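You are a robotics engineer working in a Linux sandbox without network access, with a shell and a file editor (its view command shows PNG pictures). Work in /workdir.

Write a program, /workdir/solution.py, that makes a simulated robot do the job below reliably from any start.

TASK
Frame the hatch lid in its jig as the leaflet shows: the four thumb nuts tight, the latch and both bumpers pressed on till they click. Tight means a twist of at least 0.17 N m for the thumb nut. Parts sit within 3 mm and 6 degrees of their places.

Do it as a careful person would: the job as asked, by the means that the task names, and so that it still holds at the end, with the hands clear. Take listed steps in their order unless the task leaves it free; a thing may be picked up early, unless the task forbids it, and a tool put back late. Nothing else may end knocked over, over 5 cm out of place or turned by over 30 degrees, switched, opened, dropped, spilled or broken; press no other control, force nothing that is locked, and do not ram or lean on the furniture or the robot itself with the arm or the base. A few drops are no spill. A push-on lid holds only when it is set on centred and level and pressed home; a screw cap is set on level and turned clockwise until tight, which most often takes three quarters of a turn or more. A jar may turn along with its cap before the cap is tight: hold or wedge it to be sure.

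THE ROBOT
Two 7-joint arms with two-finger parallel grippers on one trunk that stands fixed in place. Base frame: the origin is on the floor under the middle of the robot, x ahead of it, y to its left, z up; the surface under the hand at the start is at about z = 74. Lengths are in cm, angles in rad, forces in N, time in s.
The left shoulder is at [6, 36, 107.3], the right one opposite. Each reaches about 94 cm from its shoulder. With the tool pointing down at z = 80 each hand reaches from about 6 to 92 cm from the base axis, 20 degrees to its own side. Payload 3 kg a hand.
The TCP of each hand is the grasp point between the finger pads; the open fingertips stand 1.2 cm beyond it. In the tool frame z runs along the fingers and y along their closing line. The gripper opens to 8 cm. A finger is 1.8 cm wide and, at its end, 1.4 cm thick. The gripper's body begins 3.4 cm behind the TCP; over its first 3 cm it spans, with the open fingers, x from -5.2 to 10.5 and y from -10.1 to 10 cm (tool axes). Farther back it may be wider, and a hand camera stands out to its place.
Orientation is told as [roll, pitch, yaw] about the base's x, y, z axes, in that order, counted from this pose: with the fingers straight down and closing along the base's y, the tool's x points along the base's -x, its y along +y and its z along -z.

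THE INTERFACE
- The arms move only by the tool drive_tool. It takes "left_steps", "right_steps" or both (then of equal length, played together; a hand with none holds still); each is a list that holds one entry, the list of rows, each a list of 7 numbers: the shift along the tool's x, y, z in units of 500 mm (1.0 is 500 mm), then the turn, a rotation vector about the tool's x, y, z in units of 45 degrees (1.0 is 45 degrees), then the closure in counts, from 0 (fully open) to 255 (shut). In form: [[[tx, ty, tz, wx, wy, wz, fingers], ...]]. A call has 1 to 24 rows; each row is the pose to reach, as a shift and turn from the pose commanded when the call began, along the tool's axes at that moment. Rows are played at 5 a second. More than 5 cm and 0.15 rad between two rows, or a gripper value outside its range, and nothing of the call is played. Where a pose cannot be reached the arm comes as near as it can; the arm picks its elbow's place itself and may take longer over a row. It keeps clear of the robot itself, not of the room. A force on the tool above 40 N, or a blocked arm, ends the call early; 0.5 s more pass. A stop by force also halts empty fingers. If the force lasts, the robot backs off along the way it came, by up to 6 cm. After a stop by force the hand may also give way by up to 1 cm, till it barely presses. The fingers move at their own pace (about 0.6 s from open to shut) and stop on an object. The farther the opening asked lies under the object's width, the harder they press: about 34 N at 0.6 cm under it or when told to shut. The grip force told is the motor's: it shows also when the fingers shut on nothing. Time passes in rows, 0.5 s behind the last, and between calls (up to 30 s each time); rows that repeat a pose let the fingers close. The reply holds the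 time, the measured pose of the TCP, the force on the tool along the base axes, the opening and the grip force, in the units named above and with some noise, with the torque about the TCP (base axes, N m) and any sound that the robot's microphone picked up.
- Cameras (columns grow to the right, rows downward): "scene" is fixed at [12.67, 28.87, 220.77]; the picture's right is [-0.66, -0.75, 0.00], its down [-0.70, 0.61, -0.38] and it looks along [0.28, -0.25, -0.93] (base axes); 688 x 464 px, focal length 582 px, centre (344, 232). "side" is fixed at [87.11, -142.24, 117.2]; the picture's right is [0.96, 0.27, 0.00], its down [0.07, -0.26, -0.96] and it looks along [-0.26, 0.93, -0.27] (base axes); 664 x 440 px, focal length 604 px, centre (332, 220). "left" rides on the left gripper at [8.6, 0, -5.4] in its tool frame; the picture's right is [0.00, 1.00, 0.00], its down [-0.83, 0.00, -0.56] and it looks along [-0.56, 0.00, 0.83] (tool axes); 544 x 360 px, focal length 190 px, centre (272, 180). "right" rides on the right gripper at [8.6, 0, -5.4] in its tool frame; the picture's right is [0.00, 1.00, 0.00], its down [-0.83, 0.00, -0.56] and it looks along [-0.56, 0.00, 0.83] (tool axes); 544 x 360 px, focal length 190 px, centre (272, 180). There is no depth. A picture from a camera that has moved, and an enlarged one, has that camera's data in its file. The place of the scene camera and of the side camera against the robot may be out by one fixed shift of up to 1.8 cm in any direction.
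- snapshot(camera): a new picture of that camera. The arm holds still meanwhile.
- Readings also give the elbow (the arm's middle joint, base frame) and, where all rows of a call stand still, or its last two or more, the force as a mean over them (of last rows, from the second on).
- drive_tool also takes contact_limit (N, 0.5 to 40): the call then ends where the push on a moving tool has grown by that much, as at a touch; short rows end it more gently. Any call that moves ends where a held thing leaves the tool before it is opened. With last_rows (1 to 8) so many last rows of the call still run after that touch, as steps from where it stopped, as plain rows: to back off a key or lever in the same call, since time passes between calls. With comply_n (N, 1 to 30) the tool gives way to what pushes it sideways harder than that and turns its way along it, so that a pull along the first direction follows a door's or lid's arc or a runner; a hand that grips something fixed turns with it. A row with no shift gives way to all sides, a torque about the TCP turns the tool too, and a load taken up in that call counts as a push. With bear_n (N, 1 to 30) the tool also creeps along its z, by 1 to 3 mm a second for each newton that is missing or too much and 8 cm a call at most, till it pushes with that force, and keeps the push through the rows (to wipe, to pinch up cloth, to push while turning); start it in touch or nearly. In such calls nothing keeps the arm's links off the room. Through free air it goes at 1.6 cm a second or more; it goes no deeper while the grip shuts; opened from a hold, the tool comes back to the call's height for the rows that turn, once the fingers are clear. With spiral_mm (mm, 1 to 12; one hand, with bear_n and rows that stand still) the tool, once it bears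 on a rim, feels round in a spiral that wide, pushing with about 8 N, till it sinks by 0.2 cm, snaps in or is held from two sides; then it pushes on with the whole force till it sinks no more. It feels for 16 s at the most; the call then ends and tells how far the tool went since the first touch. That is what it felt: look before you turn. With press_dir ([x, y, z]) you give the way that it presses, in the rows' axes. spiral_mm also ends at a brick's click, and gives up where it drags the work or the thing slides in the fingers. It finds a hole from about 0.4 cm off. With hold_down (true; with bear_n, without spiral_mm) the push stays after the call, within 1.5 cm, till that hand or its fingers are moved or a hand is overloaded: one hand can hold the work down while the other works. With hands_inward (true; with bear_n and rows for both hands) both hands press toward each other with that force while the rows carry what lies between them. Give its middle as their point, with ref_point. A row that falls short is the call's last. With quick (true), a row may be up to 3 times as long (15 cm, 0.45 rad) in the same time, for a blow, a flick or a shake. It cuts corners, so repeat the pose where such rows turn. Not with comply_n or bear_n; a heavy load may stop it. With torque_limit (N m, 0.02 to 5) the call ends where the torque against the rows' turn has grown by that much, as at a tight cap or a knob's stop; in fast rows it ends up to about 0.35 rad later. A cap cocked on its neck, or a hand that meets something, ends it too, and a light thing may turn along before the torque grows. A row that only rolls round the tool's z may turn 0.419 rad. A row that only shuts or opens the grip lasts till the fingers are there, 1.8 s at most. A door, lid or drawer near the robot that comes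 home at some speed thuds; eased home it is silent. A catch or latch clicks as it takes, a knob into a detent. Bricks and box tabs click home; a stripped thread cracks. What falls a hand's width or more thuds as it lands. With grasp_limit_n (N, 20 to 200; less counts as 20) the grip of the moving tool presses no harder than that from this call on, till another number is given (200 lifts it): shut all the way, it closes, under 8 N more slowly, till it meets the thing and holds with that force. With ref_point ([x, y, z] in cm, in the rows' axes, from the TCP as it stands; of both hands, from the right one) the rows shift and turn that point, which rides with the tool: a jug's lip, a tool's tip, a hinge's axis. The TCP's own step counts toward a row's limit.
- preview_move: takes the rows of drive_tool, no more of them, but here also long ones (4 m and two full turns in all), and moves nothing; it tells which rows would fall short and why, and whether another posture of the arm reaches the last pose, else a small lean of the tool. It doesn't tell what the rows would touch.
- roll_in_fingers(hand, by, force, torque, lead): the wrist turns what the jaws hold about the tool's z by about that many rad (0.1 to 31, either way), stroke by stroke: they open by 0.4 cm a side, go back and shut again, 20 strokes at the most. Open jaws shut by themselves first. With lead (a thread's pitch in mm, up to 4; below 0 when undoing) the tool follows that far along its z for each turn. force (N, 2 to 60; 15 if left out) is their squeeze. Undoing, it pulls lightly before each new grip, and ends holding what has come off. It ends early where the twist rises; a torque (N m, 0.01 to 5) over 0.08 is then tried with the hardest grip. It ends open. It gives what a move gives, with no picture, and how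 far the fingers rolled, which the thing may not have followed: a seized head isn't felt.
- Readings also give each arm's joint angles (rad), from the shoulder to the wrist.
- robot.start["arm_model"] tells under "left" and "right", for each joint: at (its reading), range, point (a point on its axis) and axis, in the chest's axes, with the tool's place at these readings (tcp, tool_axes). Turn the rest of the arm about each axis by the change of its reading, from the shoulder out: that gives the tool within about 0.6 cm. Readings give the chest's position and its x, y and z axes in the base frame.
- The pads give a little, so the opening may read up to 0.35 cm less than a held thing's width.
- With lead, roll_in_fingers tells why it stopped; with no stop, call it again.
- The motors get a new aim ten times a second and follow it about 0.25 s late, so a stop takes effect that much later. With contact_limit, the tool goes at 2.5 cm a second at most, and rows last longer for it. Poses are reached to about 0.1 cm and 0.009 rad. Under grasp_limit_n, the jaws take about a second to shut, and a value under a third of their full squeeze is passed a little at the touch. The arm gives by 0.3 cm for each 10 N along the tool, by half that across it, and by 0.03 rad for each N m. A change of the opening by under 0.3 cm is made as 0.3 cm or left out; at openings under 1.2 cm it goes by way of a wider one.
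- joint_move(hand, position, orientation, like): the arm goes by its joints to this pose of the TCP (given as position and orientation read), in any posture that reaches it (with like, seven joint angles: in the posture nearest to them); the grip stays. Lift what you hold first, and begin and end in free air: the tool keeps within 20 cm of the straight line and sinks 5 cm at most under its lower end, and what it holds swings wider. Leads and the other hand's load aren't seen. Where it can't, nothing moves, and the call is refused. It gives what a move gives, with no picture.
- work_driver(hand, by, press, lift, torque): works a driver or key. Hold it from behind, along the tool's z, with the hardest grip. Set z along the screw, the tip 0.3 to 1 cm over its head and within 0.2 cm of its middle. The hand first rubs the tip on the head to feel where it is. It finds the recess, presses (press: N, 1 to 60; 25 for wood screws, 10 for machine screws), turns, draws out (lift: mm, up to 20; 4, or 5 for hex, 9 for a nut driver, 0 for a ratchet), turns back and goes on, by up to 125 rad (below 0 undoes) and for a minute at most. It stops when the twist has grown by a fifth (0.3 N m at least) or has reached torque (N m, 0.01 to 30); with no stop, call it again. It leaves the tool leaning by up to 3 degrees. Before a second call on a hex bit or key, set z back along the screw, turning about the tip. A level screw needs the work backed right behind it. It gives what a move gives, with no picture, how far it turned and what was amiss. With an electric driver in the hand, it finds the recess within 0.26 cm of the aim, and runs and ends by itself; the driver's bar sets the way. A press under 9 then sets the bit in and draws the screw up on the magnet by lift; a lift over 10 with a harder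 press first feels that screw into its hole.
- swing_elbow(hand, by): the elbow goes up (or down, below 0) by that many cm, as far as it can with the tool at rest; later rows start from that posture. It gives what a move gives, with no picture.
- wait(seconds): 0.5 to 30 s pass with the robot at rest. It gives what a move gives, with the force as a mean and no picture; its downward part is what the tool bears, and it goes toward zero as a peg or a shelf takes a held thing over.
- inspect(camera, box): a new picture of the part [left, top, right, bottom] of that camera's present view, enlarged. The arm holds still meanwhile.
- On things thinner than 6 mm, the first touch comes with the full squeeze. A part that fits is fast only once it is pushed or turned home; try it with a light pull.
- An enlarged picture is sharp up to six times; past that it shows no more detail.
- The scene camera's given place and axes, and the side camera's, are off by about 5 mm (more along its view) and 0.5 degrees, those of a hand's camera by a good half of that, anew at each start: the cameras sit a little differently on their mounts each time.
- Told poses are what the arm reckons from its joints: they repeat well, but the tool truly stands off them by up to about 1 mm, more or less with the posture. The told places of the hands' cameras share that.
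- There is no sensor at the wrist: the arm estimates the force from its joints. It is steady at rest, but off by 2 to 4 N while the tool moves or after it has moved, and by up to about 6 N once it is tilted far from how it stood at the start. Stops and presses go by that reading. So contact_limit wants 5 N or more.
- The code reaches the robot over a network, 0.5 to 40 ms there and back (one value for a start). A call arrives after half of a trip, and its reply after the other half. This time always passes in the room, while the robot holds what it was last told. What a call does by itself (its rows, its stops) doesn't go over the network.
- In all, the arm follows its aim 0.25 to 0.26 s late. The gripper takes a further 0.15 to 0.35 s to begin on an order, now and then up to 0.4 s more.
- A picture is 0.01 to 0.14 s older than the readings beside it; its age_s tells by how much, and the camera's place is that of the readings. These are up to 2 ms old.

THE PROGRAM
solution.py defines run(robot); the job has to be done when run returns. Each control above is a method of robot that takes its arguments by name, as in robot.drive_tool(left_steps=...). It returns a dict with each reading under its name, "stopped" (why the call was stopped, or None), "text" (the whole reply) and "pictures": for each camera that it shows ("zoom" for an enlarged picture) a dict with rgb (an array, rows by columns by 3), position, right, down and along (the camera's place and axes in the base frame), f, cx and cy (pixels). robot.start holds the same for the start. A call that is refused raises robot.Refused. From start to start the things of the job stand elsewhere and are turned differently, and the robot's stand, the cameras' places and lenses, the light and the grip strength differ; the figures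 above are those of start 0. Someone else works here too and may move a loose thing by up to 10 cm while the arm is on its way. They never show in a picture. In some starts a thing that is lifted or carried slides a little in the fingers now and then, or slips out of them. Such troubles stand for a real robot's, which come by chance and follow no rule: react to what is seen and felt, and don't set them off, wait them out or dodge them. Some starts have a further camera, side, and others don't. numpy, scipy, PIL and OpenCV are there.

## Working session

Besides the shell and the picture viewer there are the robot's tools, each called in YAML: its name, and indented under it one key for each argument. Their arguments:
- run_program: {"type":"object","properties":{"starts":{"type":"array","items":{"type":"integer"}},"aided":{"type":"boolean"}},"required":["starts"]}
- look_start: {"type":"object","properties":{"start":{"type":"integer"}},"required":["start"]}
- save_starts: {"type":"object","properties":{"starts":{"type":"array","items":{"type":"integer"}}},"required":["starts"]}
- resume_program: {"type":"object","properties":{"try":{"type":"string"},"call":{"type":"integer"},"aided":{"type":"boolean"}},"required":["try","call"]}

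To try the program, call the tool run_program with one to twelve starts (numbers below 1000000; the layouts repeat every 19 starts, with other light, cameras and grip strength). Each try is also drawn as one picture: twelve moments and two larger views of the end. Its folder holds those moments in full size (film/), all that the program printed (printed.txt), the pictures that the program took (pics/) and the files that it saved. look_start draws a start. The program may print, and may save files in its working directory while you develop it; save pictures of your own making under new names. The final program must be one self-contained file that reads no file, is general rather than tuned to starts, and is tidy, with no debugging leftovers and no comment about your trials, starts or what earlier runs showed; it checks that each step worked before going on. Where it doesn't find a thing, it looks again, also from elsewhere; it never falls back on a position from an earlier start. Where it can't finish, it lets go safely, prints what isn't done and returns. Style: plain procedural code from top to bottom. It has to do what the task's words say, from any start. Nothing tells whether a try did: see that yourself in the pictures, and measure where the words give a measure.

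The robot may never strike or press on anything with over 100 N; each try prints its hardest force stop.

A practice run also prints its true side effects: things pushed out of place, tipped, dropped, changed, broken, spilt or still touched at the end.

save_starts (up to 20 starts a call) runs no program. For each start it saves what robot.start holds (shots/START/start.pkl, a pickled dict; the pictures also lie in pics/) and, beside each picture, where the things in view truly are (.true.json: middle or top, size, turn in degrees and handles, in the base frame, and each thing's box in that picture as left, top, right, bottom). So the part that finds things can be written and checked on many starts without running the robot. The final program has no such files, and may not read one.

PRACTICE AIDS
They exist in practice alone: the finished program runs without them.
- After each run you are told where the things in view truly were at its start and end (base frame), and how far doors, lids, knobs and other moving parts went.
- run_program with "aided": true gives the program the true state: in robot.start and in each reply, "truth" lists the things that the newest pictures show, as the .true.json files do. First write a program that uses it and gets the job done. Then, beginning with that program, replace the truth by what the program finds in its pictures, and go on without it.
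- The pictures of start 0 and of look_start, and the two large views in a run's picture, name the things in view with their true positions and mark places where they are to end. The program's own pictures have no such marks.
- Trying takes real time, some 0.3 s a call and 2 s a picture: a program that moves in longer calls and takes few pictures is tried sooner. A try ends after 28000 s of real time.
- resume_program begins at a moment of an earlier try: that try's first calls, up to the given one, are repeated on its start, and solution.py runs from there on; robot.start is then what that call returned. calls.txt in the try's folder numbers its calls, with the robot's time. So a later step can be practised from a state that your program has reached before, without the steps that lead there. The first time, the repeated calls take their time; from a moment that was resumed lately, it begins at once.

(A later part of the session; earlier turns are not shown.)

```bash
cd /workdir && cat src/40_motion.py src/50_map.py src/55_room.py
```

```text
# ------------------------------------------------------------------ the arms

HANDS = ("left", "right")
SIDE = {"left": 1, "right": -1}
DOWN = np.diag([-1.0, 1.0, -1.0, 1.0])
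TIP = 1.2                 # from the TCP to the fingertips
STRETCH = (24.0, 71.4)    # least and most distance from the shoulder to the wrist
TURN = 2.6                # most turn of the wrist from the middle of its range
state = {}


class Trouble(Exception):
    """A step did not work out."""


class Slip(Trouble):
    """The held part has left the fingers."""


def call(control, **arguments):
    """Works a control of the robot and keeps its readings."""
    reply = getattr(state["robot"], control)(**arguments)
    state["readings"].update({name: value for name, value in reply.items() if name != "pictures"})
    state["heard"] += str(reply.get("heard", ""))
    return reply


def reading(hand, name):
    return np.array(state["readings"][f"{hand}_{name}"], float)


def tool_at(x, y, z, yaw=0.0, pitch=0.0, roll=0.0):
    pose = frame(x, y, z)
    pose[:3, :3] = Rotation.from_euler("xyz", (roll, pitch, yaw)).as_matrix()
    return pose @ DOWN


def tool(hand):
    return tool_at(*reading(hand, "position"), *reading(hand, "orientation")[::-1])


def raised(pose, height):
    return frame(z=height) @ pose


def posture(hand, poses):
    """For tool poses: the distance from the shoulder to the wrist, and the wrist's turn from its middle."""
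    axis = poses[..., :3, 2]
    flange = poses[..., :3, 3] - state["shoulder"][hand] - 20.7 * axis
    out = flange * (1, 1, 0)
    out = out - axis * (out * axis).sum(-1, keepdims=True)
    out = out / np.linalg.norm(out, axis=-1, keepdims=True)
    turn = SIDE[hand] * PI / 4 - np.arctan2((out * poses[..., :3, 1]).sum(-1), -(out * poses[..., :3, 0]).sum(-1))
    return np.linalg.norm(flange - 8.8 * out, axis=-1), wrap(turn)


def to_polar(hand, pose):
    """A tool pose as radius, azimuth and height about the shoulder, and turn, pitch and roll of the wrist."""
    x, y = pose[:2, 3] - state["shoulder"][hand][:2]
    roll, pitch, yaw = Rotation.from_matrix((pose @ DOWN)[:3, :3]).as_euler("xyz")
    azimuth = np.arctan2(y, x)
    return np.array([np.hypot(x, y), azimuth, pose[2, 3], wrap(yaw - azimuth + SIDE[hand] * PI / 4), pitch, roll])


def from_polar(hand, polar):
    radius, azimuth, z, turn, pitch, roll = polar
    x, y = state["shoulder"][hand][:2] + radius * np.array([np.cos(azimuth), np.sin(azimuth)])
    return tool_at(x, y, z, turn + azimuth - SIDE[hand] * PI / 4, pitch, roll)


def within_reach(hand, pose):
    """The pose, drawn toward the shoulder or pushed away from it until the arm reaches it with ease."""
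    for _ in range(3):
        stretch = posture(hand, pose)[0]
        pose = from_polar(hand, to_polar(hand, pose) + [np.clip(stretch, STRETCH[0], STRETCH[1] - 2) - stretch, 0, 0, 0, 0, 0])
    return pose


def arc(hand, start, goal):
    """Poses that swing round the shoulder from start to goal."""
    a, b = to_polar(hand, start), to_polar(hand, goal)
    count = int(max(length(goal[:3, 3] - start[:3, 3]) / 2, length(b[3:] - a[3:]) / 0.1)) + 2
    return [within_reach(hand, from_polar(hand, polar)) for polar in np.linspace(a, b, count)[1:-1]]


def paced(poses, pace):
    """Rows along the way through the poses, at most pace cm apart, easing in and out."""
    steps = [between(a, b) for a, b in zip(poses, poses[1:])]
    ends = np.cumsum([0] + [max(length(step[:3]) / pace, length(step[3:]) / min(0.125, 0.04 * pace), 1e-6) for step in steps])
    weights = np.ones(int(np.ceil(ends[-1])))
    if len(weights) > 2:
        weights = np.r_[0.5, weights[1:], 0.5]
    places = np.interp(np.cumsum(weights) / weights.sum() * ends[-1], ends, np.arange(len(ends)))
    return [poses[i] @ nudge(steps[i] * (place - i)) for place in places for i in [min(int(place), len(steps) - 1)]]


def play(hand, poses, **options):
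    """Drives the tool through the poses, a row each; gives the last reply.

    Rows count from the commanded pose, round which the joints stick a little; state["aim"] follows it.
    """
    unit = np.array([50, 50, 50, PI / 4, PI / 4, PI / 4])
    for first in range(0, len(poses), 24):
        chunk = poses[first:first + 24]
        rows = [[*map(float, between(state["aim"][hand], pose) / unit), state["closure"][hand]] for pose in chunk]
        reply = call("drive_tool", **{f"{hand}_steps": [rows]}, **options)
        miss = between(chunk[-1], tool(hand))
        off = reply["stopped"] or "bear_n" in options or length(miss[:3]) > 0.18 or length(miss[3:]) > 0.02
        state["aim"][hand] = tool(hand) if off else chunk[-1] @ nudge(0.35 * miss)
        if hand in state["held"] and not holds(hand, state["held"][hand]["kind"]):
            part = state["held"].pop(hand)
            part["pose"] = tool(hand) @ part["in_hand"]
            raise Slip(f"the {part['kind']} slipped out of the fingers")
        if reply["stopped"]:
            break
    return reply


def move(hand, *goals, pace=4.0, **options):
    return play(hand, paced([state["aim"][hand], *goals], pace), **options)


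def settle(hand, goal, points, tolerance):
    """Creeps up on the goal until the points, which ride with the tool, are over their places; gives the miss."""
    for attempt in range(9):
        miss = np.linalg.norm((apply(tool(hand), points) - apply(goal, points)) * (1, 1, 0.3), axis=1).max()
        if miss < tolerance * (1 + 0.12 * attempt) or attempt == 8:
            return miss
        if move(hand, goal, pace=0.5, contact_limit=10)["stopped"]:
            raise Trouble(f"the {hand} hand met something")


def choose_opening(hand, opening):
    """Sets the opening that the next rows ask for."""
    state["closure"][hand] = float(np.clip(255 * (1 - opening / 8), 0, 255))


def set_fingers(hand, opening):
    choose_opening(hand, opening)
    play(hand, [state["aim"][hand]])


def width(hand):
    return float(reading(hand, "gripper_width"))


def holds(hand, kind):
    return width(hand) > 0.3 * PINCHES[kind][0]


# ------------------------------------------------------------------ the hand cameras

def camera_pose(picture):
    pose = np.eye(4)
    pose[:3, :3] = Rotation.from_matrix(np.array([picture["right"], picture["down"], picture["along"]]).T).as_matrix()
    pose[:3, 3] = picture["position"]
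    return pose


def take(hand, box):
    """An enlarged picture of a box of the hand's camera, as a view with the camera's corrected pose."""
    picture = call("inspect", camera=hand, box=[float(edge) for edge in box])["pictures"]["zoom"]
    told = camera_pose(picture)
    return dict(rgb=picture["rgb"], f=picture["f"], centre=np.array([picture["cx"], picture["cy"]]),
                camera=told @ state["mount_error"][hand], hand=[(hand_shape(width(hand)), tool(hand))])


def views_of(hand, points, zoom=1.0):
    """Views that cover the points, enlarged at least zoom times."""
    lens = state["lens"][hand]
    size = lens["size"]
    pixel, depth = project(dict(lens, camera=tool(hand) @ state["mount"][hand] @ state["mount_error"][hand]), points)
    pixel = np.clip(pixel[depth > 1], 0, size)
    if not len(pixel):
        return []
    low, extent = pixel.min(0), np.ptp(pixel, axis=0) + 1
    tiles = np.ceil(extent / size * zoom - 0.1).clip(1).astype(int)
    box = size * np.clip((extent / tiles / size).max() * 1.06, 1 / 6, 1)
    views = []
    for tile in itertools.product(*map(range, tiles)):
        corner = np.clip(low + (np.array(tile) + 0.5) * extent / tiles - box / 2, 0, size - box)
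        views.append(take(hand, [*corner, *(corner + box)]))
    return views


def begin(robot):
    start = robot.start
    state.update(robot=robot, readings={name: value for name, value in start.items() if name != "pictures"},
                 aim={}, closure={}, shoulder={}, mount={}, mount_error={}, lens={}, held={}, heard="", setbacks=0,
                 working=None, lost_at=None, table=74.0, wall=np.inf, lid=None, leaflet=None, parts=[], bare=np.zeros(MAP_SIZE, bool))
    for hand in HANDS:
        picture = start["pictures"][hand] if hand in start["pictures"] else call("snapshot", camera=hand)["pictures"][hand]
        state["aim"][hand], state["closure"][hand] = tool(hand), 0.0
        state["shoulder"][hand] = np.array(start["chest position"]) + start["arm_model"][hand]["point"][1]
        state["mount"][hand] = inverse(tool(hand)) @ camera_pose(picture)
        state["mount_error"][hand] = np.eye(4)
        state["lens"][hand] = dict(f=picture["f"], centre=np.array([picture["cx"], picture["cy"]]),
                                   size=np.array(picture["rgb"].shape[1::-1], float))

# ------------------------------------------------------------------ finding things on the table

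CELL = 0.25      # side of a cell of the table maps
SYMMETRY = {"short tube": 2, "long tube": 2, "rib": 2, "nut": 0, "bumper": 0}    # like turns; 0: round
TIPPED = {"nut": (0.9, PI / 2, PI), "bumper": (PI / 2, PI)}    # tilts at which the round parts can come to lie


def hand_mask(view):
    """1 where the picture is free of the hand."""
    free = np.ones(view["rgb"].shape[:2], np.uint8)
    for shape, pose in view["hand"]:
        for corners in shape["corners"]:
            hull = cv2.convexHull(np.clip(project(view, apply(pose, corners))[0], -9000, 9000).astype(np.int32))
            cv2.fillConvexPoly(free, hull, 0)
    return cv2.erode(free, np.ones((5, 5)), borderValue=0)


def laid_flat(views, area, z, cell):
    """Lays views from one place on the level plane at z, over the area (x0, x1, y0, y1).

    Gives for each cell its three tones and how much brighter it is than its surroundings, and whether it was seen.
    """
    x, y = np.meshgrid(np.arange(area[0], area[1], cell), np.arange(area[2], area[3], cell), indexing="ij")
    points = np.dstack([x, y, np.full(x.shape, z)])
    total, count = np.zeros(x.shape + (4,), np.float32), np.zeros(x.shape, np.float32)
    for view in views:
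        pixel = (project(view, points)[0] - 0.5).astype(np.float32)
        seen = cv2.remap(hand_mask(view), pixel, None, cv2.INTER_NEAREST) > 0
        if seen.any():
            tone = cv2.remap(tones(view), pixel, None, cv2.INTER_LINEAR, borderMode=cv2.BORDER_REFLECT)
            usual = cv2.medianBlur((tone[..., 0] * 44).astype(np.uint8), 33) / 44
            total += seen[..., None] * np.dstack([tone, tone[..., 0] - usual])
            count += seen
    return total / np.maximum(count, 1)[..., None], count > 0


def table_map(views, area, z):
    """For each cell of the area: how wood-coloured it is, how much it stands out as a small thing, and whether it was seen."""
    tone, seen = laid_flat(views, area, z, CELL)
    warmth, glare = tone[..., 1].copy(), tone[..., 3]
    wood = cv2.morphologyEx(warmth, cv2.MORPH_CLOSE, cv2.getStructuringElement(cv2.MORPH_ELLIPSE, (25, 25)))
    stands_out = np.clip((wood - warmth + 0.5 * np.maximum(glare - 0.1, 0) - 0.07) / 0.16, 0, 1) * seen
    return warmth, np.float32(stands_out), seen


def stencil(outline, yaw, margin=0.0, radius=0.0):
    """The turned outline, grown by margin, as a square picture round its origin that spans at least radius."""
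    corners = np.array(outline) @ frame(yaw=yaw)[:2, :2].T
    half = int(max(np.linalg.norm(corners, axis=1).max() + 3.5, radius) / CELL)
    out = np.zeros((2 * half + 1,) * 2, np.uint8)
    cv2.fillPoly(out, [np.rint((corners[:, ::-1] / CELL + half) * 16).astype(np.int32)], 1, shift=4)
    return np.float32(ndimage.distance_transform_edt(out == 0) * CELL <= margin) if margin else np.float32(out)


def slide(layer, kernel):
    return cv2.filter2D(layer, -1, kernel, borderType=cv2.BORDER_CONSTANT)


def spots(stands_out, kind):
    """Cells and turns at which the kind's outline fits things that stand out, each with the area that it explains."""
    outline, turns = SHAPES[kind]["face"], SYMMETRY.get(kind, 1)
    size = np.ptp(outline, axis=0).max()
    yaws = np.arange(0, 2 * PI / turns, min(0.9 / size, 0.2)) if turns else [0.0]
    best, best_yaw = np.full(stands_out.shape, -1.0, np.float32), np.zeros(stands_out.shape)
    for yaw in yaws:
        inner = stencil(outline, yaw)
        score = slide(stands_out, (inner - (stencil(outline, yaw, 1.2) - stencil(outline, yaw, 0.4))) / inner.sum())
        best, best_yaw = np.maximum(best, score), np.where(score > best, yaw, best_yaw)
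    peaks = np.argwhere((best > 0.3) & (best == ndimage.maximum_filter(best, 9)))
    return [((best[i, j] - 0.3) * inner.sum(), i, j, best_yaw[i, j]) for i, j in peaks]


def footprint(kind, pose):
    """Points that cover the part's outline, on the table."""
    inner = stencil(SHAPES[kind]["face"], 0.0)
    return apply(pose, np.c_[(np.argwhere(inner[::2, ::2] > 0) * 2 - len(inner) // 2) * CELL, [0] * int(inner[::2, ::2].sum())])[:, :2]


def gap(a, b):
    """The least distance between two sets of points."""
    return float(np.linalg.norm(a[:, None] - b[None], axis=2).min())


def fit_flat(kind, pose, views, things=()):
    """Fits a part that lies flat near the pose, and tries it turned round where its outline leaves doubt."""
    turn = 0.9 / np.ptp(SHAPES[kind]["face"], axis=0).max() if SYMMETRY.get(kind, 1) else 0
    yaws = {"hinge": (0, PI), "latch": (0, PI / 2, PI, -PI / 2)}.get(kind, (0,))
    return max((fit(SHAPES[kind], pose @ frame(yaw=yaw), views, (0.7, 0.7, 0, 0, 0, turn), (1, 1, 0.04, 0, 0, turn), things)
                for yaw in yaws), key=lambda found: found[1])


def find_parts(views, area, kinds):
    """The parts that lie on the table in the area, as seen in views from one place."""
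    table, eye = state["table"], views[0]["camera"][:3, 3]
    stands_out = table_map(views, area, table + 1.0)[1]
    guesses = []
    for kind in kinds:
        for explained, i, j, yaw in spots(stands_out, kind):
            seen_at = np.array([area[0] + i * CELL, area[2] + j * CELL]) - eye[:2]
            x, y = eye[:2] + seen_at * (eye[2] - table - SHAPES[kind]["face_z"]) / (eye[2] - table - 1.0)
            guesses.append((explained, kind, frame(x, y, table, yaw)))
    parts, sure = [], []
    for explained, kind, pose in sorted(guesses, key=lambda guess: -guess[0]):
        points = footprint(kind, pose)
        if any(explained < 0.6 * more and gap(points, other) < 0.3 for more, other in sure):
            continue
        pose, share, count = fit_flat(kind, pose, views)
        if share > (0.34 if kind == "nut" else 0.45) and count > 30:
            parts.append(dict(kind=kind, pose=pose, share=share, merit=(share - 0.33) * explained ** 0.5))
            if share > 0.6:
                sure.append((explained, points))
    return distinct(parts)


def apart(part, others):
    points = footprint(part["kind"], part["pose"])
    return all(gap(points, footprint(other["kind"], other["pose"])) > 0.4 for other in others)


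def distinct(parts):
    """Of parts that overlap, the best one."""
    kept = []
    for part in sorted(parts, key=lambda part: -part["merit"]):
        if apart(part, kept):
            kept.append(part)
    return kept


def find_lid(views, area):
    """The pose of the lid, a grey sheet amid the wood, and the share of its edges that were found."""
    warmth, _, seen = table_map(views, area, state["table"] + LID_TOP)
    warmth = np.float32(np.where(seen, warmth, np.median(warmth[seen])))
    best = (-1.0, None)
    for yaw in np.arange(-PI / 2, PI / 2, 0.06):
        inner = stencil(LID["face"], yaw)
        band = stencil(LID["face"], yaw, 2.5) - inner
        rim = inner - cv2.erode(inner, np.ones((17, 17)))
        score = slide(warmth, band / band.sum() - rim / rim.sum())
        i, j = np.unravel_index(score.argmax(), score.shape)
        if score[i, j] > best[0]:
            best = (score[i, j], frame(area[0] + i * CELL, area[2] + j * CELL, state["table"] + LID_TOP, yaw))
    return fit(LID, best[1], views, (0.7, 0.7, 1.0, 0, 0, 0.04), (1, 1, 1, 0, 0, 0.1))[:2]



def find_leaflet(views, lid):
    """The pose of the leaflet, whose white foot stands on the wood behind the lid; None if it isn't seen."""
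    area = (lid[0, 3] + 8, lid[0, 3] + 50, lid[1, 3] - 50, lid[1, 3] + 50)
    warmth, _, seen = table_map(views, area, state["table"])
    warmth = np.float32(np.where(seen, warmth - np.percentile(warmth[seen], 80), -0.1))
    best = (0.12, None)
    for yaw in np.arange(-0.7, 0.7, 0.025):
        sheet, front, back = (stencil(outline, yaw, radius=30) for outline in (
            rectangle(0.3, 3, -21, 21), rectangle(-2.5, 2, -25, 25), rectangle(-0.3, 3, -22.5, 22.5)))
        band = np.maximum(front - back, 0)
        score = slide(warmth, band / band.sum() - sheet / sheet.sum())
        i, j = np.unravel_index(score.argmax(), score.shape)
        if score[i, j] > best[0]:
            best = (score[i, j], frame(area[0] + i * CELL, area[2] + j * CELL, state["table"], yaw))
    if best[1] is not None:
        return fit(LEAFLET, best[1], views, (0, 2, 0, 0, 0, 0), (0, 1, 0, 0, 0, 0))[0]


# ------------------------------------------------------------------ keeping clear

MAP_CORNER = np.array([0.0, -100.0])
MAP_SIZE = (520, 800)


def cells(points):
    """The index of points in the maps of the whole table."""
    index = np.clip(np.rint((points[..., :2] - MAP_CORNER) / CELL).astype(int), 0, np.array(MAP_SIZE) - 1)
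    return index[..., 0], index[..., 1]


def disc(radius):
    return cv2.getStructuringElement(cv2.MORPH_ELLIPSE, (2 * int(radius / CELL) + 1,) * 2)


def standing(skip=None):
    """The parts that are not in a hand, as (shape, pose)."""
    return [(SHAPES[part["kind"]], part["pose"]) for part in state["parts"]
            if part is not skip and all(part is not held for held in state["held"].values())]


def loose(kind):
    return [part for part in state["parts"] if part["kind"] == kind and "slot" not in part]


def height_maps(skip=None):
    """The height of all that is known to stand on the table: as it is, grown a little, and grown more."""
    things = standing(skip) + [(LID, state["lid"]), (JIG, state["lid"]), (LEAFLET, state["leaflet"])]
    solids = [apply(pose, corners) for shape, pose in things if pose is not None for corners in shape["corners"]]
    top = np.full(MAP_SIZE, state["table"], np.float32)
    for corners in sorted(solids, key=lambda corners: corners[:, 2].max()):
        hull = cv2.convexHull(np.rint((corners[:, :2] - MAP_CORNER)[:, ::-1] / CELL * 16).astype(np.int32))
        cv2.fillConvexPoly(top, hull, float(corners[:, 2].max()), shift=4)
    return top, cv2.dilate(top, disc(0.5)), cv2.dilate(top, disc(1.0))


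def grid(x0, x1, y0, y1, z, step):
    xs, ys = (np.linspace(a, b, int(np.ceil(abs(b - a) / step)) + 1) for a, b in ((x0, x1), (y0, y1)))
    return np.array([(x, y, z) for x in xs for y in ys])


def finger_points(opening):
    """Points on the fingers, in the tool's frame."""
    layers = ((TIP, 0, 1.4), (0.2, 1.65, 1.65), (-1.0, 2.1, 2.1), (-2.2, 3.1, 3.1))
    one = np.concatenate([grid(-0.9, 0.9, opening / 2 + a, opening / 2 + b, z, 0.36) for z, a, b in layers])
    return np.r_[one, one * (1, -1, 1)]


BODY_POINTS = np.concatenate([grid(-3.3, 3.3, -10.2, 10.2, -3.4, 1.7), grid(-5.2, -5.2, -6, 6, -3.4, 1.5),
                              grid(5, 10.8, -2.2, 2.2, -4.2, 1.5)]
                             + [[(7 * x, 7 * y, z) for x, y in circle(1)] for z in (-10, -16, -22)])


def clearance(top, poses, points):
    """For each pose, how far its lowest point stays over the height map."""
    world = points @ np.swapaxes(poses[..., :3, :3], -1, -2) + poses[..., None, :3, 3]
    return (world[..., 2] - top[cells(world)]).min(-1)


def effort(hand, poses, opening, maps):
    """How awkward each tool pose is for the arm; endless where it can't get there or the hand has no room."""
    stretch, turn = posture(hand, poses)
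    spare = TURN - np.abs(turn) - 0.7 * np.hypot(poses[..., 0, 2], poses[..., 1, 2])
    across = -SIDE[hand] * poses[..., 1, 3]
    cost = 0.25 * np.maximum(stretch - 66, 0) + 3 * np.maximum(stretch - 70.5, 0)
    cost += 1.5 * np.maximum(0.5 - spare, 0) + 0.04 * np.maximum(across, 0)
    good = (stretch > STRETCH[0]) & (stretch < STRETCH[1]) & (spare > 0) & (across < 0.6 * poses[..., 0, 3] - 6)
    good &= (poses[..., 1, :3] @ BODY_POINTS.T).max(-1) + poses[..., 1, 3] < state["wall"] - 1.5
    fingers, chosen = finger_points(opening), poses[good]
    cost[good] += np.where((clearance(maps[0], chosen, fingers) > 0.05) & (clearance(maps[2], chosen, BODY_POINTS) > 0.4),
                           1.5 * (clearance(maps[1], chosen, fingers) < 0.05), np.inf)
    return np.where(good, cost, np.inf)


def raise_elbow(hand):
    """Swings the elbow back up if it has wandered to the side."""
    out, elbow = (reading(hand, name) - state["shoulder"][hand] for name in ("position", "elbow"))
    if abs(out[0] * elbow[1] - out[1] * elbow[0]) > 6 * length(out[:2]):
        call("swing_elbow", hand=hand, by=30)


def travel(hand, goal):
    """Takes the tool to the goal, no higher over all that stands on the table than it has to go."""
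    other = HANDS[1 - HANDS.index(hand)]
    if length(tool(other)[:3, 3] - parking(other)[:3, 3]) > 3 and not np.allclose(goal, parking(hand)):
        travel(other, parking(other))
    raise_elbow(hand)
    start, top, part = tool(hand), height_maps()[2], state["held"].get(hand)
    points = np.r_[finger_points(width(hand)), finger_points(8 - state["closure"][hand] * 8 / 255), BODY_POINTS]
    if part:
        points = np.r_[points, apply(part["in_hand"], SHAPES[part["kind"]]["points"])]
    if not part or part["kind"] not in TIPPED:
        top = np.maximum(top, state["table"] + 2.6)    # a loose part may have been moved into the way
    way = [start, *arc(hand, start, goal), goal]
    heights = np.array([pose[2, 3] for pose in way])
    least = heights + 0.6 - clearance(top, np.array(way), points)
    least = ndimage.grey_dilation(least, structure=-1.5 * np.abs(np.arange(-12, 13)).clip(1) + 1.5, mode="nearest")
    way = [raised(pose, lift) for pose, lift in zip(way, np.maximum(least - heights, 0))]
    reply = move(hand, *way, goal, pace=2.5 if part else 4.2)
    if reply["stopped"] or length(tool(hand)[:3, 3] - goal[:3, 3]) > 1.5:
        raise Trouble(f"the {hand} arm was held up on its way")
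    raise_elbow(hand)


def parking(hand):
    return tool_at(38, 40 * SIDE[hand], state["table"] + 28)
```

```bash
cd /workdir && cat src/60_survey.py src/65_hunt.py src/70_plan.py
```

```text
# ------------------------------------------------------------------ looking round

def look_down(hand, x, y, height, pitch, area):
    """Brings the camera over a place, or as near as it gets; gives views of the area."""
    pose = tool_at(x, y, state["table"] + height, 0, pitch)
    pose[:3, 3] -= pose[:3, :3] @ state["mount"][hand][:3, 3]
    choose_opening(hand, 8)
    travel(hand, within_reach(hand, pose))
    return views_of(hand, grid(*area, state["table"], 5), 2.6)


def locate_lid():
    """Finds the lid, and with it the table's height."""
    for hand, x, y in (("left", 56, 6), ("left", 42, 6), ("right", 64, -8), ("right", 50, -25), ("left", 50, 30)):
        area = (x - 18, x + 32, y - 32, y + 32)
        views = look_down(hand, x, y, 40, 0.2, area)
        guess = state["table"]
        for state["table"] in guess + np.array([0.0, -2, 2, -4, 4]):
            pose, share = find_lid(views, area)
            if share > 0.48:
                state.update(lid=pose, table=pose[2, 3] - LID_TOP)
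                return
        state["table"] = guess
    raise Trouble("the lid was not found")


def aimed_at(hand, point, turn, pitch, distance):
    """The tool pose at which the camera looks at the point from that distance."""
    pose = from_polar(hand, [*to_polar(hand, tool_at(*point))[:3], turn, pitch, 0])
    pose[:3, 3] = point - pose[:3, :3] @ apply(state["mount"][hand], (0, 0, distance))
    return pose


def calibrate(hand):
    """Finds how the camera truly sits on the hand, from the lid as seen from several sides."""
    lid, sights, maps = state["lid"], [], height_maps()
    for number, turn in enumerate(SIDE[hand] * np.array([2.1, 1.0, -0.2, -1.2, -2.1])):
        poses = np.array([aimed_at(hand, lid[:3, 3], turn, pitch, 24) for pitch in (0.3, 0.15, 0, -0.3)[::(-1) ** number]])
        for pose in poses[np.isfinite(effort(hand, poses, 8, maps))][:1]:
            travel(hand, pose)
            views = views_of(hand, apply(lid, LID["points"]), 2.6)
            seen, share, _ = fit(LID, lid, views, (0.7, 0.7, 0.7, 0, 0, 0), (1, 1, 1, 0.05, 0.05, 0.05))
            if share > 0.4:
                sights.append((views[0]["camera"], seen))
    if len(sights) < 3:
        raise Trouble(f"the {hand} camera did not make out the lid")

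    def misses(steps):
        out = [between(lid @ nudge(steps[:6]), camera @ nudge(steps[6:]) @ inverse(camera) @ seen) for camera, seen in sights]
        return np.r_[np.ravel(out * np.array([1, 1, 1, 10, 10, 10])), steps[3:5] * 10, steps[6:] * (0.1, 0.1, 0.1, 5, 5, 5)]

    steps = least_squares(misses, np.zeros(12), loss="soft_l1", f_scale=0.05).x
    lid = lid @ nudge(steps[:6])
    state["mount_error"][hand] = state["mount_error"][hand] @ nudge(steps[6:])
    state.update(lid=frame(*lid[:3, 3], heading(lid)), table=lid[2, 3] - LID_TOP)


def off_limits(part):
    """Whether the part would lie in the jig or in the leaflet."""
    points = np.c_[footprint(part["kind"], part["pose"]), np.zeros(len(footprint(part["kind"], part["pose"])))]
    inside = (np.abs(apply(inverse(state["lid"]), points)[:, :2]) < (12, 16)).all(1)
    if state["leaflet"] is not None:
        x, y, _ = apply(inverse(state["leaflet"]), points).T
        inside |= (x > -1.2) & (np.abs(y) < 22)
    return inside.mean() > 0.2


def note_parts(views, area):
    """Notes the loose parts that lie in the area; those that were handled are known better already."""
    handled = [part for part in state["parts"] if "merit" not in part]
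    found = [part for part in find_parts(views, area, SHAPES) if not off_limits(part) and apart(part, handled)]
    state["parts"] = handled + distinct([part for part in state["parts"] if "merit" in part] + found)


def note_wood(views, area):
    """Notes where the table is bare in the area."""
    warmth, stands_out, seen = table_map(views, area, state["table"])
    wood = seen & (stands_out < 0.5) & (warmth > np.percentile(warmth[seen], 80) - 0.2)
    places = np.moveaxis(np.indices(wood.shape), 0, -1) * CELL + (area[0], area[2])
    state["bare"][cells(places[wood])] = True


def survey(hand):
    """Looks over the hand's side of the table for the parts; the left one also finds the leaflet and the wall."""
    x, y = state["lid"][:2, 3]
    far, near = (x + 1, 0.05, (x - 6, x + 36)), (x - 12, 0.3, (x - 28, x + 8))
    stations = [(0, far), (0, near), (35, near), (35, far)] if hand == "left" else [(-35, far), (-35, near)]
    for aside, (ahead, pitch, span) in stations:
        area = (*span, y + aside - 30, y + aside + 30)
        views = look_down(hand, ahead, y + aside, 39, pitch, area)
        if state["leaflet"] is None and span is far[2]:
            state["leaflet"] = find_leaflet(views, state["lid"])
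        note_wood(views, area)
        note_parts(views, area)
    if hand == "left":
        wood = state["bare"].sum(0)
        state["wall"] = MAP_CORNER[1] + CELL * np.flatnonzero(wood > 0.3 * wood.max())[-1]


# ------------------------------------------------------------------ finding a part that has gone astray

RANGE = 12       # how far from its last place a part is looked for
LAYER = 0.4      # height of a layer of the room that is searched
WAYS = 8         # directions of edges that are told apart


def look_round(place):
    """Sights of a place from three sides; a sight is the views from one of them."""
    maps, choices = height_maps(), []
    for hand in HANDS:
        poses = np.array([within_reach(hand, aimed_at(hand, place, turn, pitch, 23))
                          for pitch in (0.3, 0) for turn in (0, 0.8, -0.8, 1.5, -1.5, 2.1, -2.1)])
        poses = poses[np.isfinite(effort(hand, raised(poses, -2), 8, maps))]
        choices.append((len(poses) - 0.1 * length(place - state["shoulder"][hand]), hand, poses))
    _, hand, poses = max(choices, key=lambda choice: choice[0])
    if len(poses) < 2:
        raise Trouble("no hand gets round the place")
    eyes = (poses @ state["mount"][hand])[:, :3, 3]
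    spans = np.linalg.norm(eyes[:, None] - eyes, axis=2)
    first, second = np.unravel_index(spans.argmax(), spans.shape)
    sights = []
    for index in (first, np.minimum(spans[first], spans[second]).argmax(), second):
        choose_opening(hand, 8)
        travel(hand, poses[index])
        sights.append(views_of(hand, place + grid(-15, 15, -15, 15, 0, 3), 2.2))
    return sights


def edge_room(sights, middle, half, top):
    """For each direction, layer over the table and cell round the middle: how well the sights agree on an edge there."""
    fine, plane = CELL / 3, state["table"] + 2
    ticks, room = np.arange(-half, half + 1) * CELL, 0
    heights = state["table"] + np.arange(20) * LAYER
    for views in sights:
        eye, corner = views[0]["camera"][:3, 3], middle - ticks[-1] - 3
        tone, seen = laid_flat(views, np.ravel([corner, 2 * middle - corner], "F"), plane, fine)
        along_x, along_y = np.gradient(tone[..., :3], axis=(0, 1))
        likely = []
        for turn in np.arange(WAYS) * PI / WAYS:
            c, s = np.cos(turn), np.sin(turn)
            step = np.linalg.norm(c * along_y - s * along_x, axis=2) - np.linalg.norm(c * along_x + s * along_y, axis=2)
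            step = np.maximum(step, 0) ** 2
            step = np.where(ndimage.minimum_filter(seen, 5), step / (step + 0.025 ** 2), 0.2)
            likely.append(cv2.GaussianBlur(cv2.dilate(np.float32(step), np.ones((5, 5))), (0, 0), 1.5))
        spread = ((eye[2] - plane) / (eye[2] - heights))[:, None]
        i, j = (np.rint((eye[k] + (middle[k] + ticks - eye[k]) * spread - corner[k]) / fine).astype(int).clip(0, seen.shape[k] - 1)
                for k in (0, 1))
        room = room + np.sqrt(np.array(likely))[:, i[:, :, None], j[:, None]] / len(sights)
    under = top[cells(np.dstack(np.meshgrid(middle[0] + ticks, middle[1] + ticks, indexing="ij")))]
    return np.float32(room ** 2 * (heights[:, None, None] > under + 0.1))


def attitudes(kind):
    """The tilts in which a part may have come to lie, each with the headings that tell it apart."""
    size = np.ptp(SHAPES[kind]["face"], axis=0)
    yaws = np.arange(0, 2 * PI / (SYMMETRY.get(kind) or 1), min(0.7 / size.max(), 0.25))
    pitches, rolls = (np.arange(-steps, steps + 1) * min(0.2, 1 / side) for side in size for steps in [min(int(side / 2.5), 3)])
    for tipped, pitch, roll in itertools.product((0, *TIPPED.get(kind, ())), pitches, rolls):
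        lying = on_ground(kind, nudge((0, 0, 0, 0, tipped + pitch, 0)) @ nudge((0, 0, 0, roll, 0, 0)))
        yield lying, yaws[:1] if kind in TIPPED and tipped in (0, PI) else yaws


def likely_poses(kind, sights, middle, top):
    """The poses round the middle at which the kind's edges, as seen from above, are found best."""
    shape, reach, above = SHAPES[kind], int(RANGE / CELL), np.array([0, 0, 100])
    corners = np.concatenate(shape["corners"])
    margin = int(np.linalg.norm(corners, axis=1).max() / CELL) + 6
    room, guesses = edge_room(sights, middle, reach + margin, top), []
    stride = 1 if kind in TIPPED else 2
    for lying, yaws in attitudes(kind):
        points, along = outline_points(shape, apply(inverse(lying), above))
        points, along = apply(lying, points), along @ lying[:3, :3].T
        keep = np.flatnonzero(~hidden(points, above, [(shape, lying)]) & (np.abs(along[:, 2]) < 0.7))
        keep = keep[::1 + len(keep) // 60]
        layers = np.rint(points[keep, 2] / LAYER).astype(int).clip(0, 11)
        for yaw in yaws:
            ways = np.rint((np.arctan2(along[keep, 1], along[keep, 0]) + yaw) / PI * WAYS).astype(int) % WAYS
            places = np.rint(apply(frame(yaw=yaw), points[keep])[:, :2] / CELL).astype(int) + margin
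            score = sum(room[way, k:k + 9, i:i + 2 * reach:stride, j:j + 2 * reach:stride]
                        for way, k, (i, j) in zip(ways, layers, places))
            k, i, j = np.unravel_index(score.argmax(), score.shape)
            pose = frame(*middle + (stride * np.array([i, j]) - reach) * CELL, state["table"] + k * LAYER, yaw) @ lying
            guesses.append((score[k, i, j] / len(keep), pose))
    kept = []
    for _, pose in sorted(guesses, key=lambda guess: -guess[0])[:300]:
        if len(kept) < 12 and all(np.abs(apply(pose - other, corners)).max() > 1.2 for other in kept):
            kept.append(pose)
    return kept


def mean_share(fits):
    """The share of edges found in several fits together."""
    return sum(share * count for _, share, count in fits) / (sum(count for _, _, count in fits) + 20)


def fit_lying(kind, pose, sights, things):
    """Fits a part near the pose, with all its freedom; gives the pose and the share of its edges that were found."""
    shape, views = SHAPES[kind], sum(sights, [])
    turns = 0.6 / np.maximum(np.ptp(shape["face"], axis=0)[[1, 0, 0]], 3) * (1, 1, kind not in TIPPED)
    for search in ((0.35, 0.35, 0.35, 0, 0, turns[2]), (0.15, 0.15, 0.15, turns[0], turns[1], 0)):
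        pose = fit(shape, pose, views, search, (1, 1, 1, *turns), things)[0]
    return pose, mean_share([fit(shape, pose, views, (0.12, 0.12, 0.12, 0, 0, 0), (0.05, 0.05, 0.05, *turns / 10), things)
                             for views in sights])


def holes_aside(kind, pose, sights):
    """Whether a tube lies with its holes to the side, so that no spots show along its top."""
    contrasts = [0.0]
    for view, (x, _) in itertools.product(sum(sights, []), SHAPES[kind]["holes"]):
        points = apply(pose, grid(x - 0.9, x + 0.9, 0, 0, TUBE, 0.08))
        pixel = project(view, points)[0].astype(int)
        inside = (pixel >= 0).all() and (pixel < view["rgb"].shape[1::-1]).all()
        if inside and not hidden(points, view["camera"][:3, 3], view["hand"]).any():
            tone = tones(view)[pixel[:, 1], pixel[:, 0]]
            contrasts.append(np.linalg.norm(tone - np.median(tone, axis=0), axis=1).max())
    return np.mean(contrasts) < 0.4


def best_lying(part, sights):
    """The pose near the part's last one that fits the sights best, clear of all else, and the share of edges found."""
    kind, maps = part["kind"], height_maps(part)
    best = (None, 0.0)
    for guess in (part["pose"], *likely_poses(kind, sights, part["pose"][:2, 3], maps[0])):
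        pose, share = fit_lying(kind, guess, sights, standing(part))
        points = apply(pose, SHAPES[kind]["points"])
        if share > best[1] and np.mean(points[:, 2] > maps[1][cells(points)] + 0.15) > 0.25:
            best = (pose, share)
    return best


def hunt(part):
    """Looks for a part round its last place, however it lies there; forgets it if it isn't found."""
    kind, (x, y) = part["kind"], part["pose"][:2, 3]
    sights = look_round(np.array([x, y, state["table"] + 1]))
    pose, share = best_lying(part, sights)
    state["parts"] = [other for other in state["parts"] if other is not part]
    found = share > (0.42 if kind == "nut" else 0.54)
    if found:
        part.update(share=max(share, 0.55), aside=SYMMETRY.get(kind) == 2 and holes_aside(kind, pose, sights), pose=pose)
        part.pop("merit", None)
        for floor in (state["table"], state["lid"][2, 3]):
            if np.abs(apply(pose, holes_of(kind))[:, 2] - floor).max() < 0.35 and tilt(pose) < 0.15:
                part["pose"] = frame(*pose[:2, 3], floor, heading(pose))
        state["parts"].append(part)
    note_parts(max(sights, key=lambda views: views[0]["camera"][2, 3]), (x - 15, x + 15, y - 15, y + 15))
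    return found


def search(kind):
    """Goes over the whole table for a part that is missing, beginning where one was last lost."""
    lid = state["lid"][:3, 3]
    places = lid + grid(-17, 17, -58, 46, 0, 18) + DICE.uniform(-3, 3, 3) * (1, 1, 0)
    first = lid if state["lost_at"] is None else state["lost_at"]
    for x, y, _ in places[np.argsort(np.linalg.norm(places - first, axis=1))]:
        try:
            hunt(dict(kind=kind, pose=frame(x, y, state["table"])))
        except Trouble as trouble:
            print(trouble)
        if loose(kind):
            return
    raise Trouble(f"no {kind} was found")


# ------------------------------------------------------------------ planning a carry

# For each kind: the thickness that is pinched, the least height of the fingertips over the part's underside,
# and the places where it may be pinched, as x, y, the way the wall runs there, and a cost.
ROUND = [(0, 0, yaw, 0) for yaw in np.arange(8) * PI / 8]
PINCHES = {
    "bracket": (TUBE, 0.3, [(s * np.cos(yaw), s * np.sin(yaw), yaw, 0.4 * (s - 2.2))
                            for yaw in (0, PI / 2) for s in (2.2, 3.2, 4.3)]),
    "short tube": (TUBE, 0.3, [(s, 0, 0, 0.4 * abs(s)) for s in (0, -1.2, 1.2, -2.4, 2.4)]),
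    "long tube": (TUBE, 0.3, [(s, 0, 0, 0.4 * abs(s)) for s in (0, -2, 2, -4, 4, -6, 6)]),
    "rib": (TUBE, 0.3, [(s, 0, 0, 0.4 * abs(s)) for s in (0, -2, 2, -4, 4, -6, 6)]),
    "hinge": (0.2, 1.0, [(1.05, s, PI / 2, 0.4 * abs(s)) for s in (0, -2, 2, -4, 4, -6, 6)]),
    "gusset": (0.2, 0.45, [((4.15 - s) / 2 ** 0.5, (4.15 + s) / 2 ** 0.5, -PI / 4, 0.6 * abs(s)) for s in (0, -1.2, 1.2)]),
    "nut": (2.48, 0.65, ROUND),
    "latch": (4.0, 1.45, [(0, 0, 0, 0)]),
    "bumper": (1.69, 0.35, ROUND)}
LEANS = (0, 0.14, -0.14, 0.28, -0.28, 0.42, -0.42, 0.55)
ROLLS = (0, 0.13, -0.13, 0.24, -0.24)
DICE = np.random.default_rng(0)    # varies the choice of grip after a setback
PICK_ROOM, DROP_ROOM = 1.0, 0.7    # how much wider than the part the fingers open, to take it and to let it go


def opening_for(kind, room):
    return max(PINCHES[kind][0] + room, 1.4)


def grips_of(kind):
    """The ways to grip a kind: tool poses in the part's frame as it is taken and as it is held, and their costs.

    The tool may lean along the pinched wall. It may also roll across it; the wall then squares up in the fingers.
    """
    _, low, places = PINCHES[kind]
    rolls = ROLLS if SYMMETRY.get(kind, 1) else (0,)
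    taken, held, costs = [], [], []
    for (x, y, yaw, cost), flip, lean, roll in itertools.product(places, (0, PI), LEANS, rolls):
        dip = 0.85 * abs(np.sin(lean)) + max((opening_for(kind, PICK_ROOM) / 2 + 1.4) * abs(np.sin(roll)) - 0.17, 0)
        tips, leaning = frame(x, y, low + dip + 0.3, yaw + flip), tool_at(0, 0, 0, pitch=lean) @ frame(z=0.3 - TIP)
        taken.append(tips @ nudge((0, 0, 0, roll, 0, 0)) @ leaning)
        held.append(tips @ leaning)
        costs.append(cost + 5 * abs(lean) + 14 * abs(roll))
    return np.array(taken), np.array(held), costs + min(state["setbacks"], 2) * DICE.random(len(costs))


def alike(kind, pose):
    """The poses that look the same as this one."""
    turns = SYMMETRY.get(kind, 1) or 16
    return [pose @ frame(yaw=2 * PI * turn / turns) for turn in range(turns)]


def fitting_effort(hand, kind, poses, maps):
    """The effort of tool poses that fit a part, best with the camera facing the lid's middle."""
    inward = state["lid"][:2, 3] - poses[..., :2, 3]
    cost = effort(hand, poses, opening_for(kind, DROP_ROOM), maps) + 0.04 * (inward * poses[..., :2, 0]).sum(-1)
    return np.where(poses[..., 2, 2] > -0.999, np.inf, cost) if kind == "nut" else cost


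def resting_places(kind, maps, near):
    """Poses at which a part can lie free on the table or on the sheet, the nearest first."""
    lid, outline = state["lid"], np.c_[footprint(kind, np.eye(4)), np.zeros(len(footprint(kind, np.eye(4))))]
    outline = outline[::1 + len(outline) // 40]
    bare = cv2.erode(np.uint8(state["bare"]), disc(2.0)) > 0
    centres = apply(lid, grid(-24, 18, -45, 45, 0, 3))
    for x, y, _ in centres[np.argsort(np.linalg.norm(centres[:, :2] - near, axis=1))]:
        on_sheet = (np.abs(apply(inverse(lid), (x, y, 0))[:2]) < (7, 11)).all()
        z = lid[2, 3] if on_sheet else state["table"]
        for yaw in np.arange(8 // (SYMMETRY.get(kind, 1) or 8)) * PI / 4:
            pose = frame(x, y, z, yaw) @ frame(*-outline.mean(0))
            under = cells(apply(pose, outline))
            if maps[2][under].max() < z + 0.03 and (maps[0][under].min() > z - 0.03 if on_sheet else bare[under].all()):
                yield pose


def doubt(part):
    return 25 * max(0.55 - part["share"], 0)


def cheapest(choices):
    """Of choices that begin with their cost, the rest of the cheapest; None if all costs are endless."""
    best = min(choices, key=lambda choice: choice[0], default=(np.inf,))
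    return best[1:] if np.isfinite(best[0]) else None


def plan_carry(parts, slots):
    """The best carry that brings one of the parts into a slot, or to a place from where it gets there better.

    Gives the part, the hand, the grip as taken and as held, the goal, and the slot or None; None if there is no way.
    """
    kind, lid = parts[0]["kind"], state["lid"]
    taken, held, costs = grips_of(kind)
    opening, carries, known = opening_for(kind, PICK_ROOM), [], []
    goals = [(slot, lid @ pose) for slot in slots for pose in alike(kind, slot)]
    for part in parts:
        maps = height_maps(part)
        taking = np.array([effort(hand, part["pose"] @ taken, opening, maps) for hand in HANDS]) + doubt(part)
        fitting = np.array([[fitting_effort(hand, kind, goal @ held, maps) for hand in HANDS] for _, goal in goals])
        total = taking + fitting + 1.5 * costs
        goal, hand, grip = np.unravel_index(total.argmin(), total.shape)
        carries.append((total.min(), part, HANDS[hand], taken[grip], held[grip], *goals[goal][::-1]))
        known.append((part, maps, taking + costs, fitting.min(0) + 1.5 * costs))
    for part, maps, taking, fitting in known:
        if min(carry[0] for carry in carries) < 4 or np.isinf(taking.min()):
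            continue
        firsts, seconds = np.argsort(taking.min(0))[:24], np.argsort(fitting.min(0))[:48]
        for rest in itertools.islice(resting_places(kind, maps, lid[:2, 3] - (6, 0)), 120):
            turned = np.array(alike(kind, rest))
            first = taking[:, firsts] + np.stack([effort(hand, turned[:, None] @ held[firsts], opening, maps) for hand in HANDS], 1)
            second = fitting[:, seconds] + [effort(hand, rest @ taken[seconds], opening, maps) for hand in HANDS]
            turn, hand, grip = np.unravel_index(first.argmin(), first.shape)
            cost = 3.5 + 0.6 * first.min() + second.min() + 0.4 * doubt(part) + 0.03 * length(rest[:2, 3] - lid[:2, 3])
            carries.append((cost, part, HANDS[hand], taken[firsts[grip]], held[firsts[grip]], turned[turn], None))
    return cheapest(carries)


def plan_righting(part):
    """A grip across a tipped nut or bumper that leans toward its top: the hand, the part's pose and the grip, or None."""
    kind, maps, tipped = part["kind"], height_maps(part), tilt(part["pose"])
    opening, waist = opening_for(kind, PICK_ROOM), {"nut": 1.38, "bumper": 0.8}[kind]
    pinch, grips = apply(part["pose"], (0, 0, waist)), []
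    yaws = [np.arctan2(part["pose"][1, 2], part["pose"][0, 2])] if tipped < 2.8 else np.arange(16) * PI / 8
    for hand, yaw, lean, flip in itertools.product(HANDS, yaws, (0, 0.2, 0.35, 0.5, 0.65), (0, PI)):
        lying = frame(*pinch, yaw) @ nudge((0, 0, 0, 0, tipped, 0)) @ frame(z=-waist)
        pose = tool_at(*pinch, yaw, lean) @ frame(z=0.4 - TIP, yaw=flip)
        pose = raised(pose, np.clip(0.12 - clearance(maps[0], pose, finger_points(opening)), 0, 0.65))
        cost = effort(hand, pose[None], opening, maps)[0] + 4 * abs(tipped / 2 - lean)
        grips.append((cost, hand, lying, inverse(lying) @ pose))
    return cheapest(grips)


def plan_roll(part):
    """A stroke over a tube's top edge that rolls it on to its next face: the hand and the tool's poses, or None."""
    without, strokes = height_maps(part), []
    swing = np.array([frame(*apply(nudge((0, 0, -0.15, 0, turn, 0)), (-0.3, 0, TUBE))) for turn in np.linspace(0, 1.1, 7)])
    for side, hand, lean, flip in itertools.product((-PI / 2, PI / 2), HANDS, (0, 0.15), (0, PI)):
        pivot = part["pose"] @ frame(yaw=side) @ frame(TUBE / 2)
        stroke = pivot @ swing @ tool_at(0, 0, 0, 0, lean) @ frame(-0.9, 0, -TIP, flip)
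        room = without[1][cells(footprint(part["kind"], frame(*1.5 * pivot[:2, 0]) @ part["pose"]))].max()
        cost = effort(hand, stroke, 0, without).max() + 3 * lean + DICE.random()
        strokes.append((cost if room < part["pose"][2, 3] + 0.05 else np.inf, hand, stroke))
    return cheapest(strokes)


def plan_rake(part):
    """A stroke that drags a part from where it can't be gripped: the hand and the tool's poses, or None."""
    kind, maps, without = part["kind"], height_maps(), height_maps(part)
    corners, outline = apply(part["pose"], np.concatenate(SHAPES[kind]["corners"])), footprint(kind, part["pose"])
    floor, top, middle = max(corners[:, 2].min(), state["table"]), corners[:, 2].max(), outline.mean(0)
    taken, _, costs = grips_of(kind)
    strokes = []
    for yaw, far in itertools.product(heading(part["pose"]) + np.arange(16) * PI / 8, (2, 4, 8)):
        way = frame(yaw=yaw)[:2, 0]
        along, aside = ((outline - middle) @ frame(yaw=yaw)[:2, :2]).T
        swept = cells(outline[:, None] + np.linspace(1, far, 8)[:, None] * way)
        if without[1][swept].max() > max(floor, without[0][cells(outline)].max()) + 0.05:
            continue
        after = frame(*far * way) @ part["pose"] @ taken
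        gain = min(20, *((effort(hand, after, opening_for(kind, PICK_ROOM), without) + costs).min() for hand in HANDS))
        for hand, turn, lean in itertools.product(HANDS, np.arange(4) * PI / 2, (0.2, -0.2, 0.45, -0.45, 0.7, -0.7)):
            first = tool_at(*middle, floor + 0.15 + 0.9 * abs(np.sin(lean)), yaw + turn, lean) @ frame(z=-TIP)
            tips = apply(first, finger_points(0))
            back = ((tips[tips[:, 2] < top + 0.7, :2] - middle) @ way).max() - along[np.abs(aside) < 1.6].min() + 0.6
            stroke = np.array([frame(*step * way) @ first for step in np.linspace(0, far + 0.7, 5) - back])
            cost = effort(hand, stroke[:1], 0, maps)[0] + effort(hand, stroke, 0, without).max() + abs(np.sin(turn))
            strokes.append((cost + gain + 0.1 * length(middle + far * way - state["lid"][:2, 3]), hand, stroke))
    return cheapest(strokes)
```

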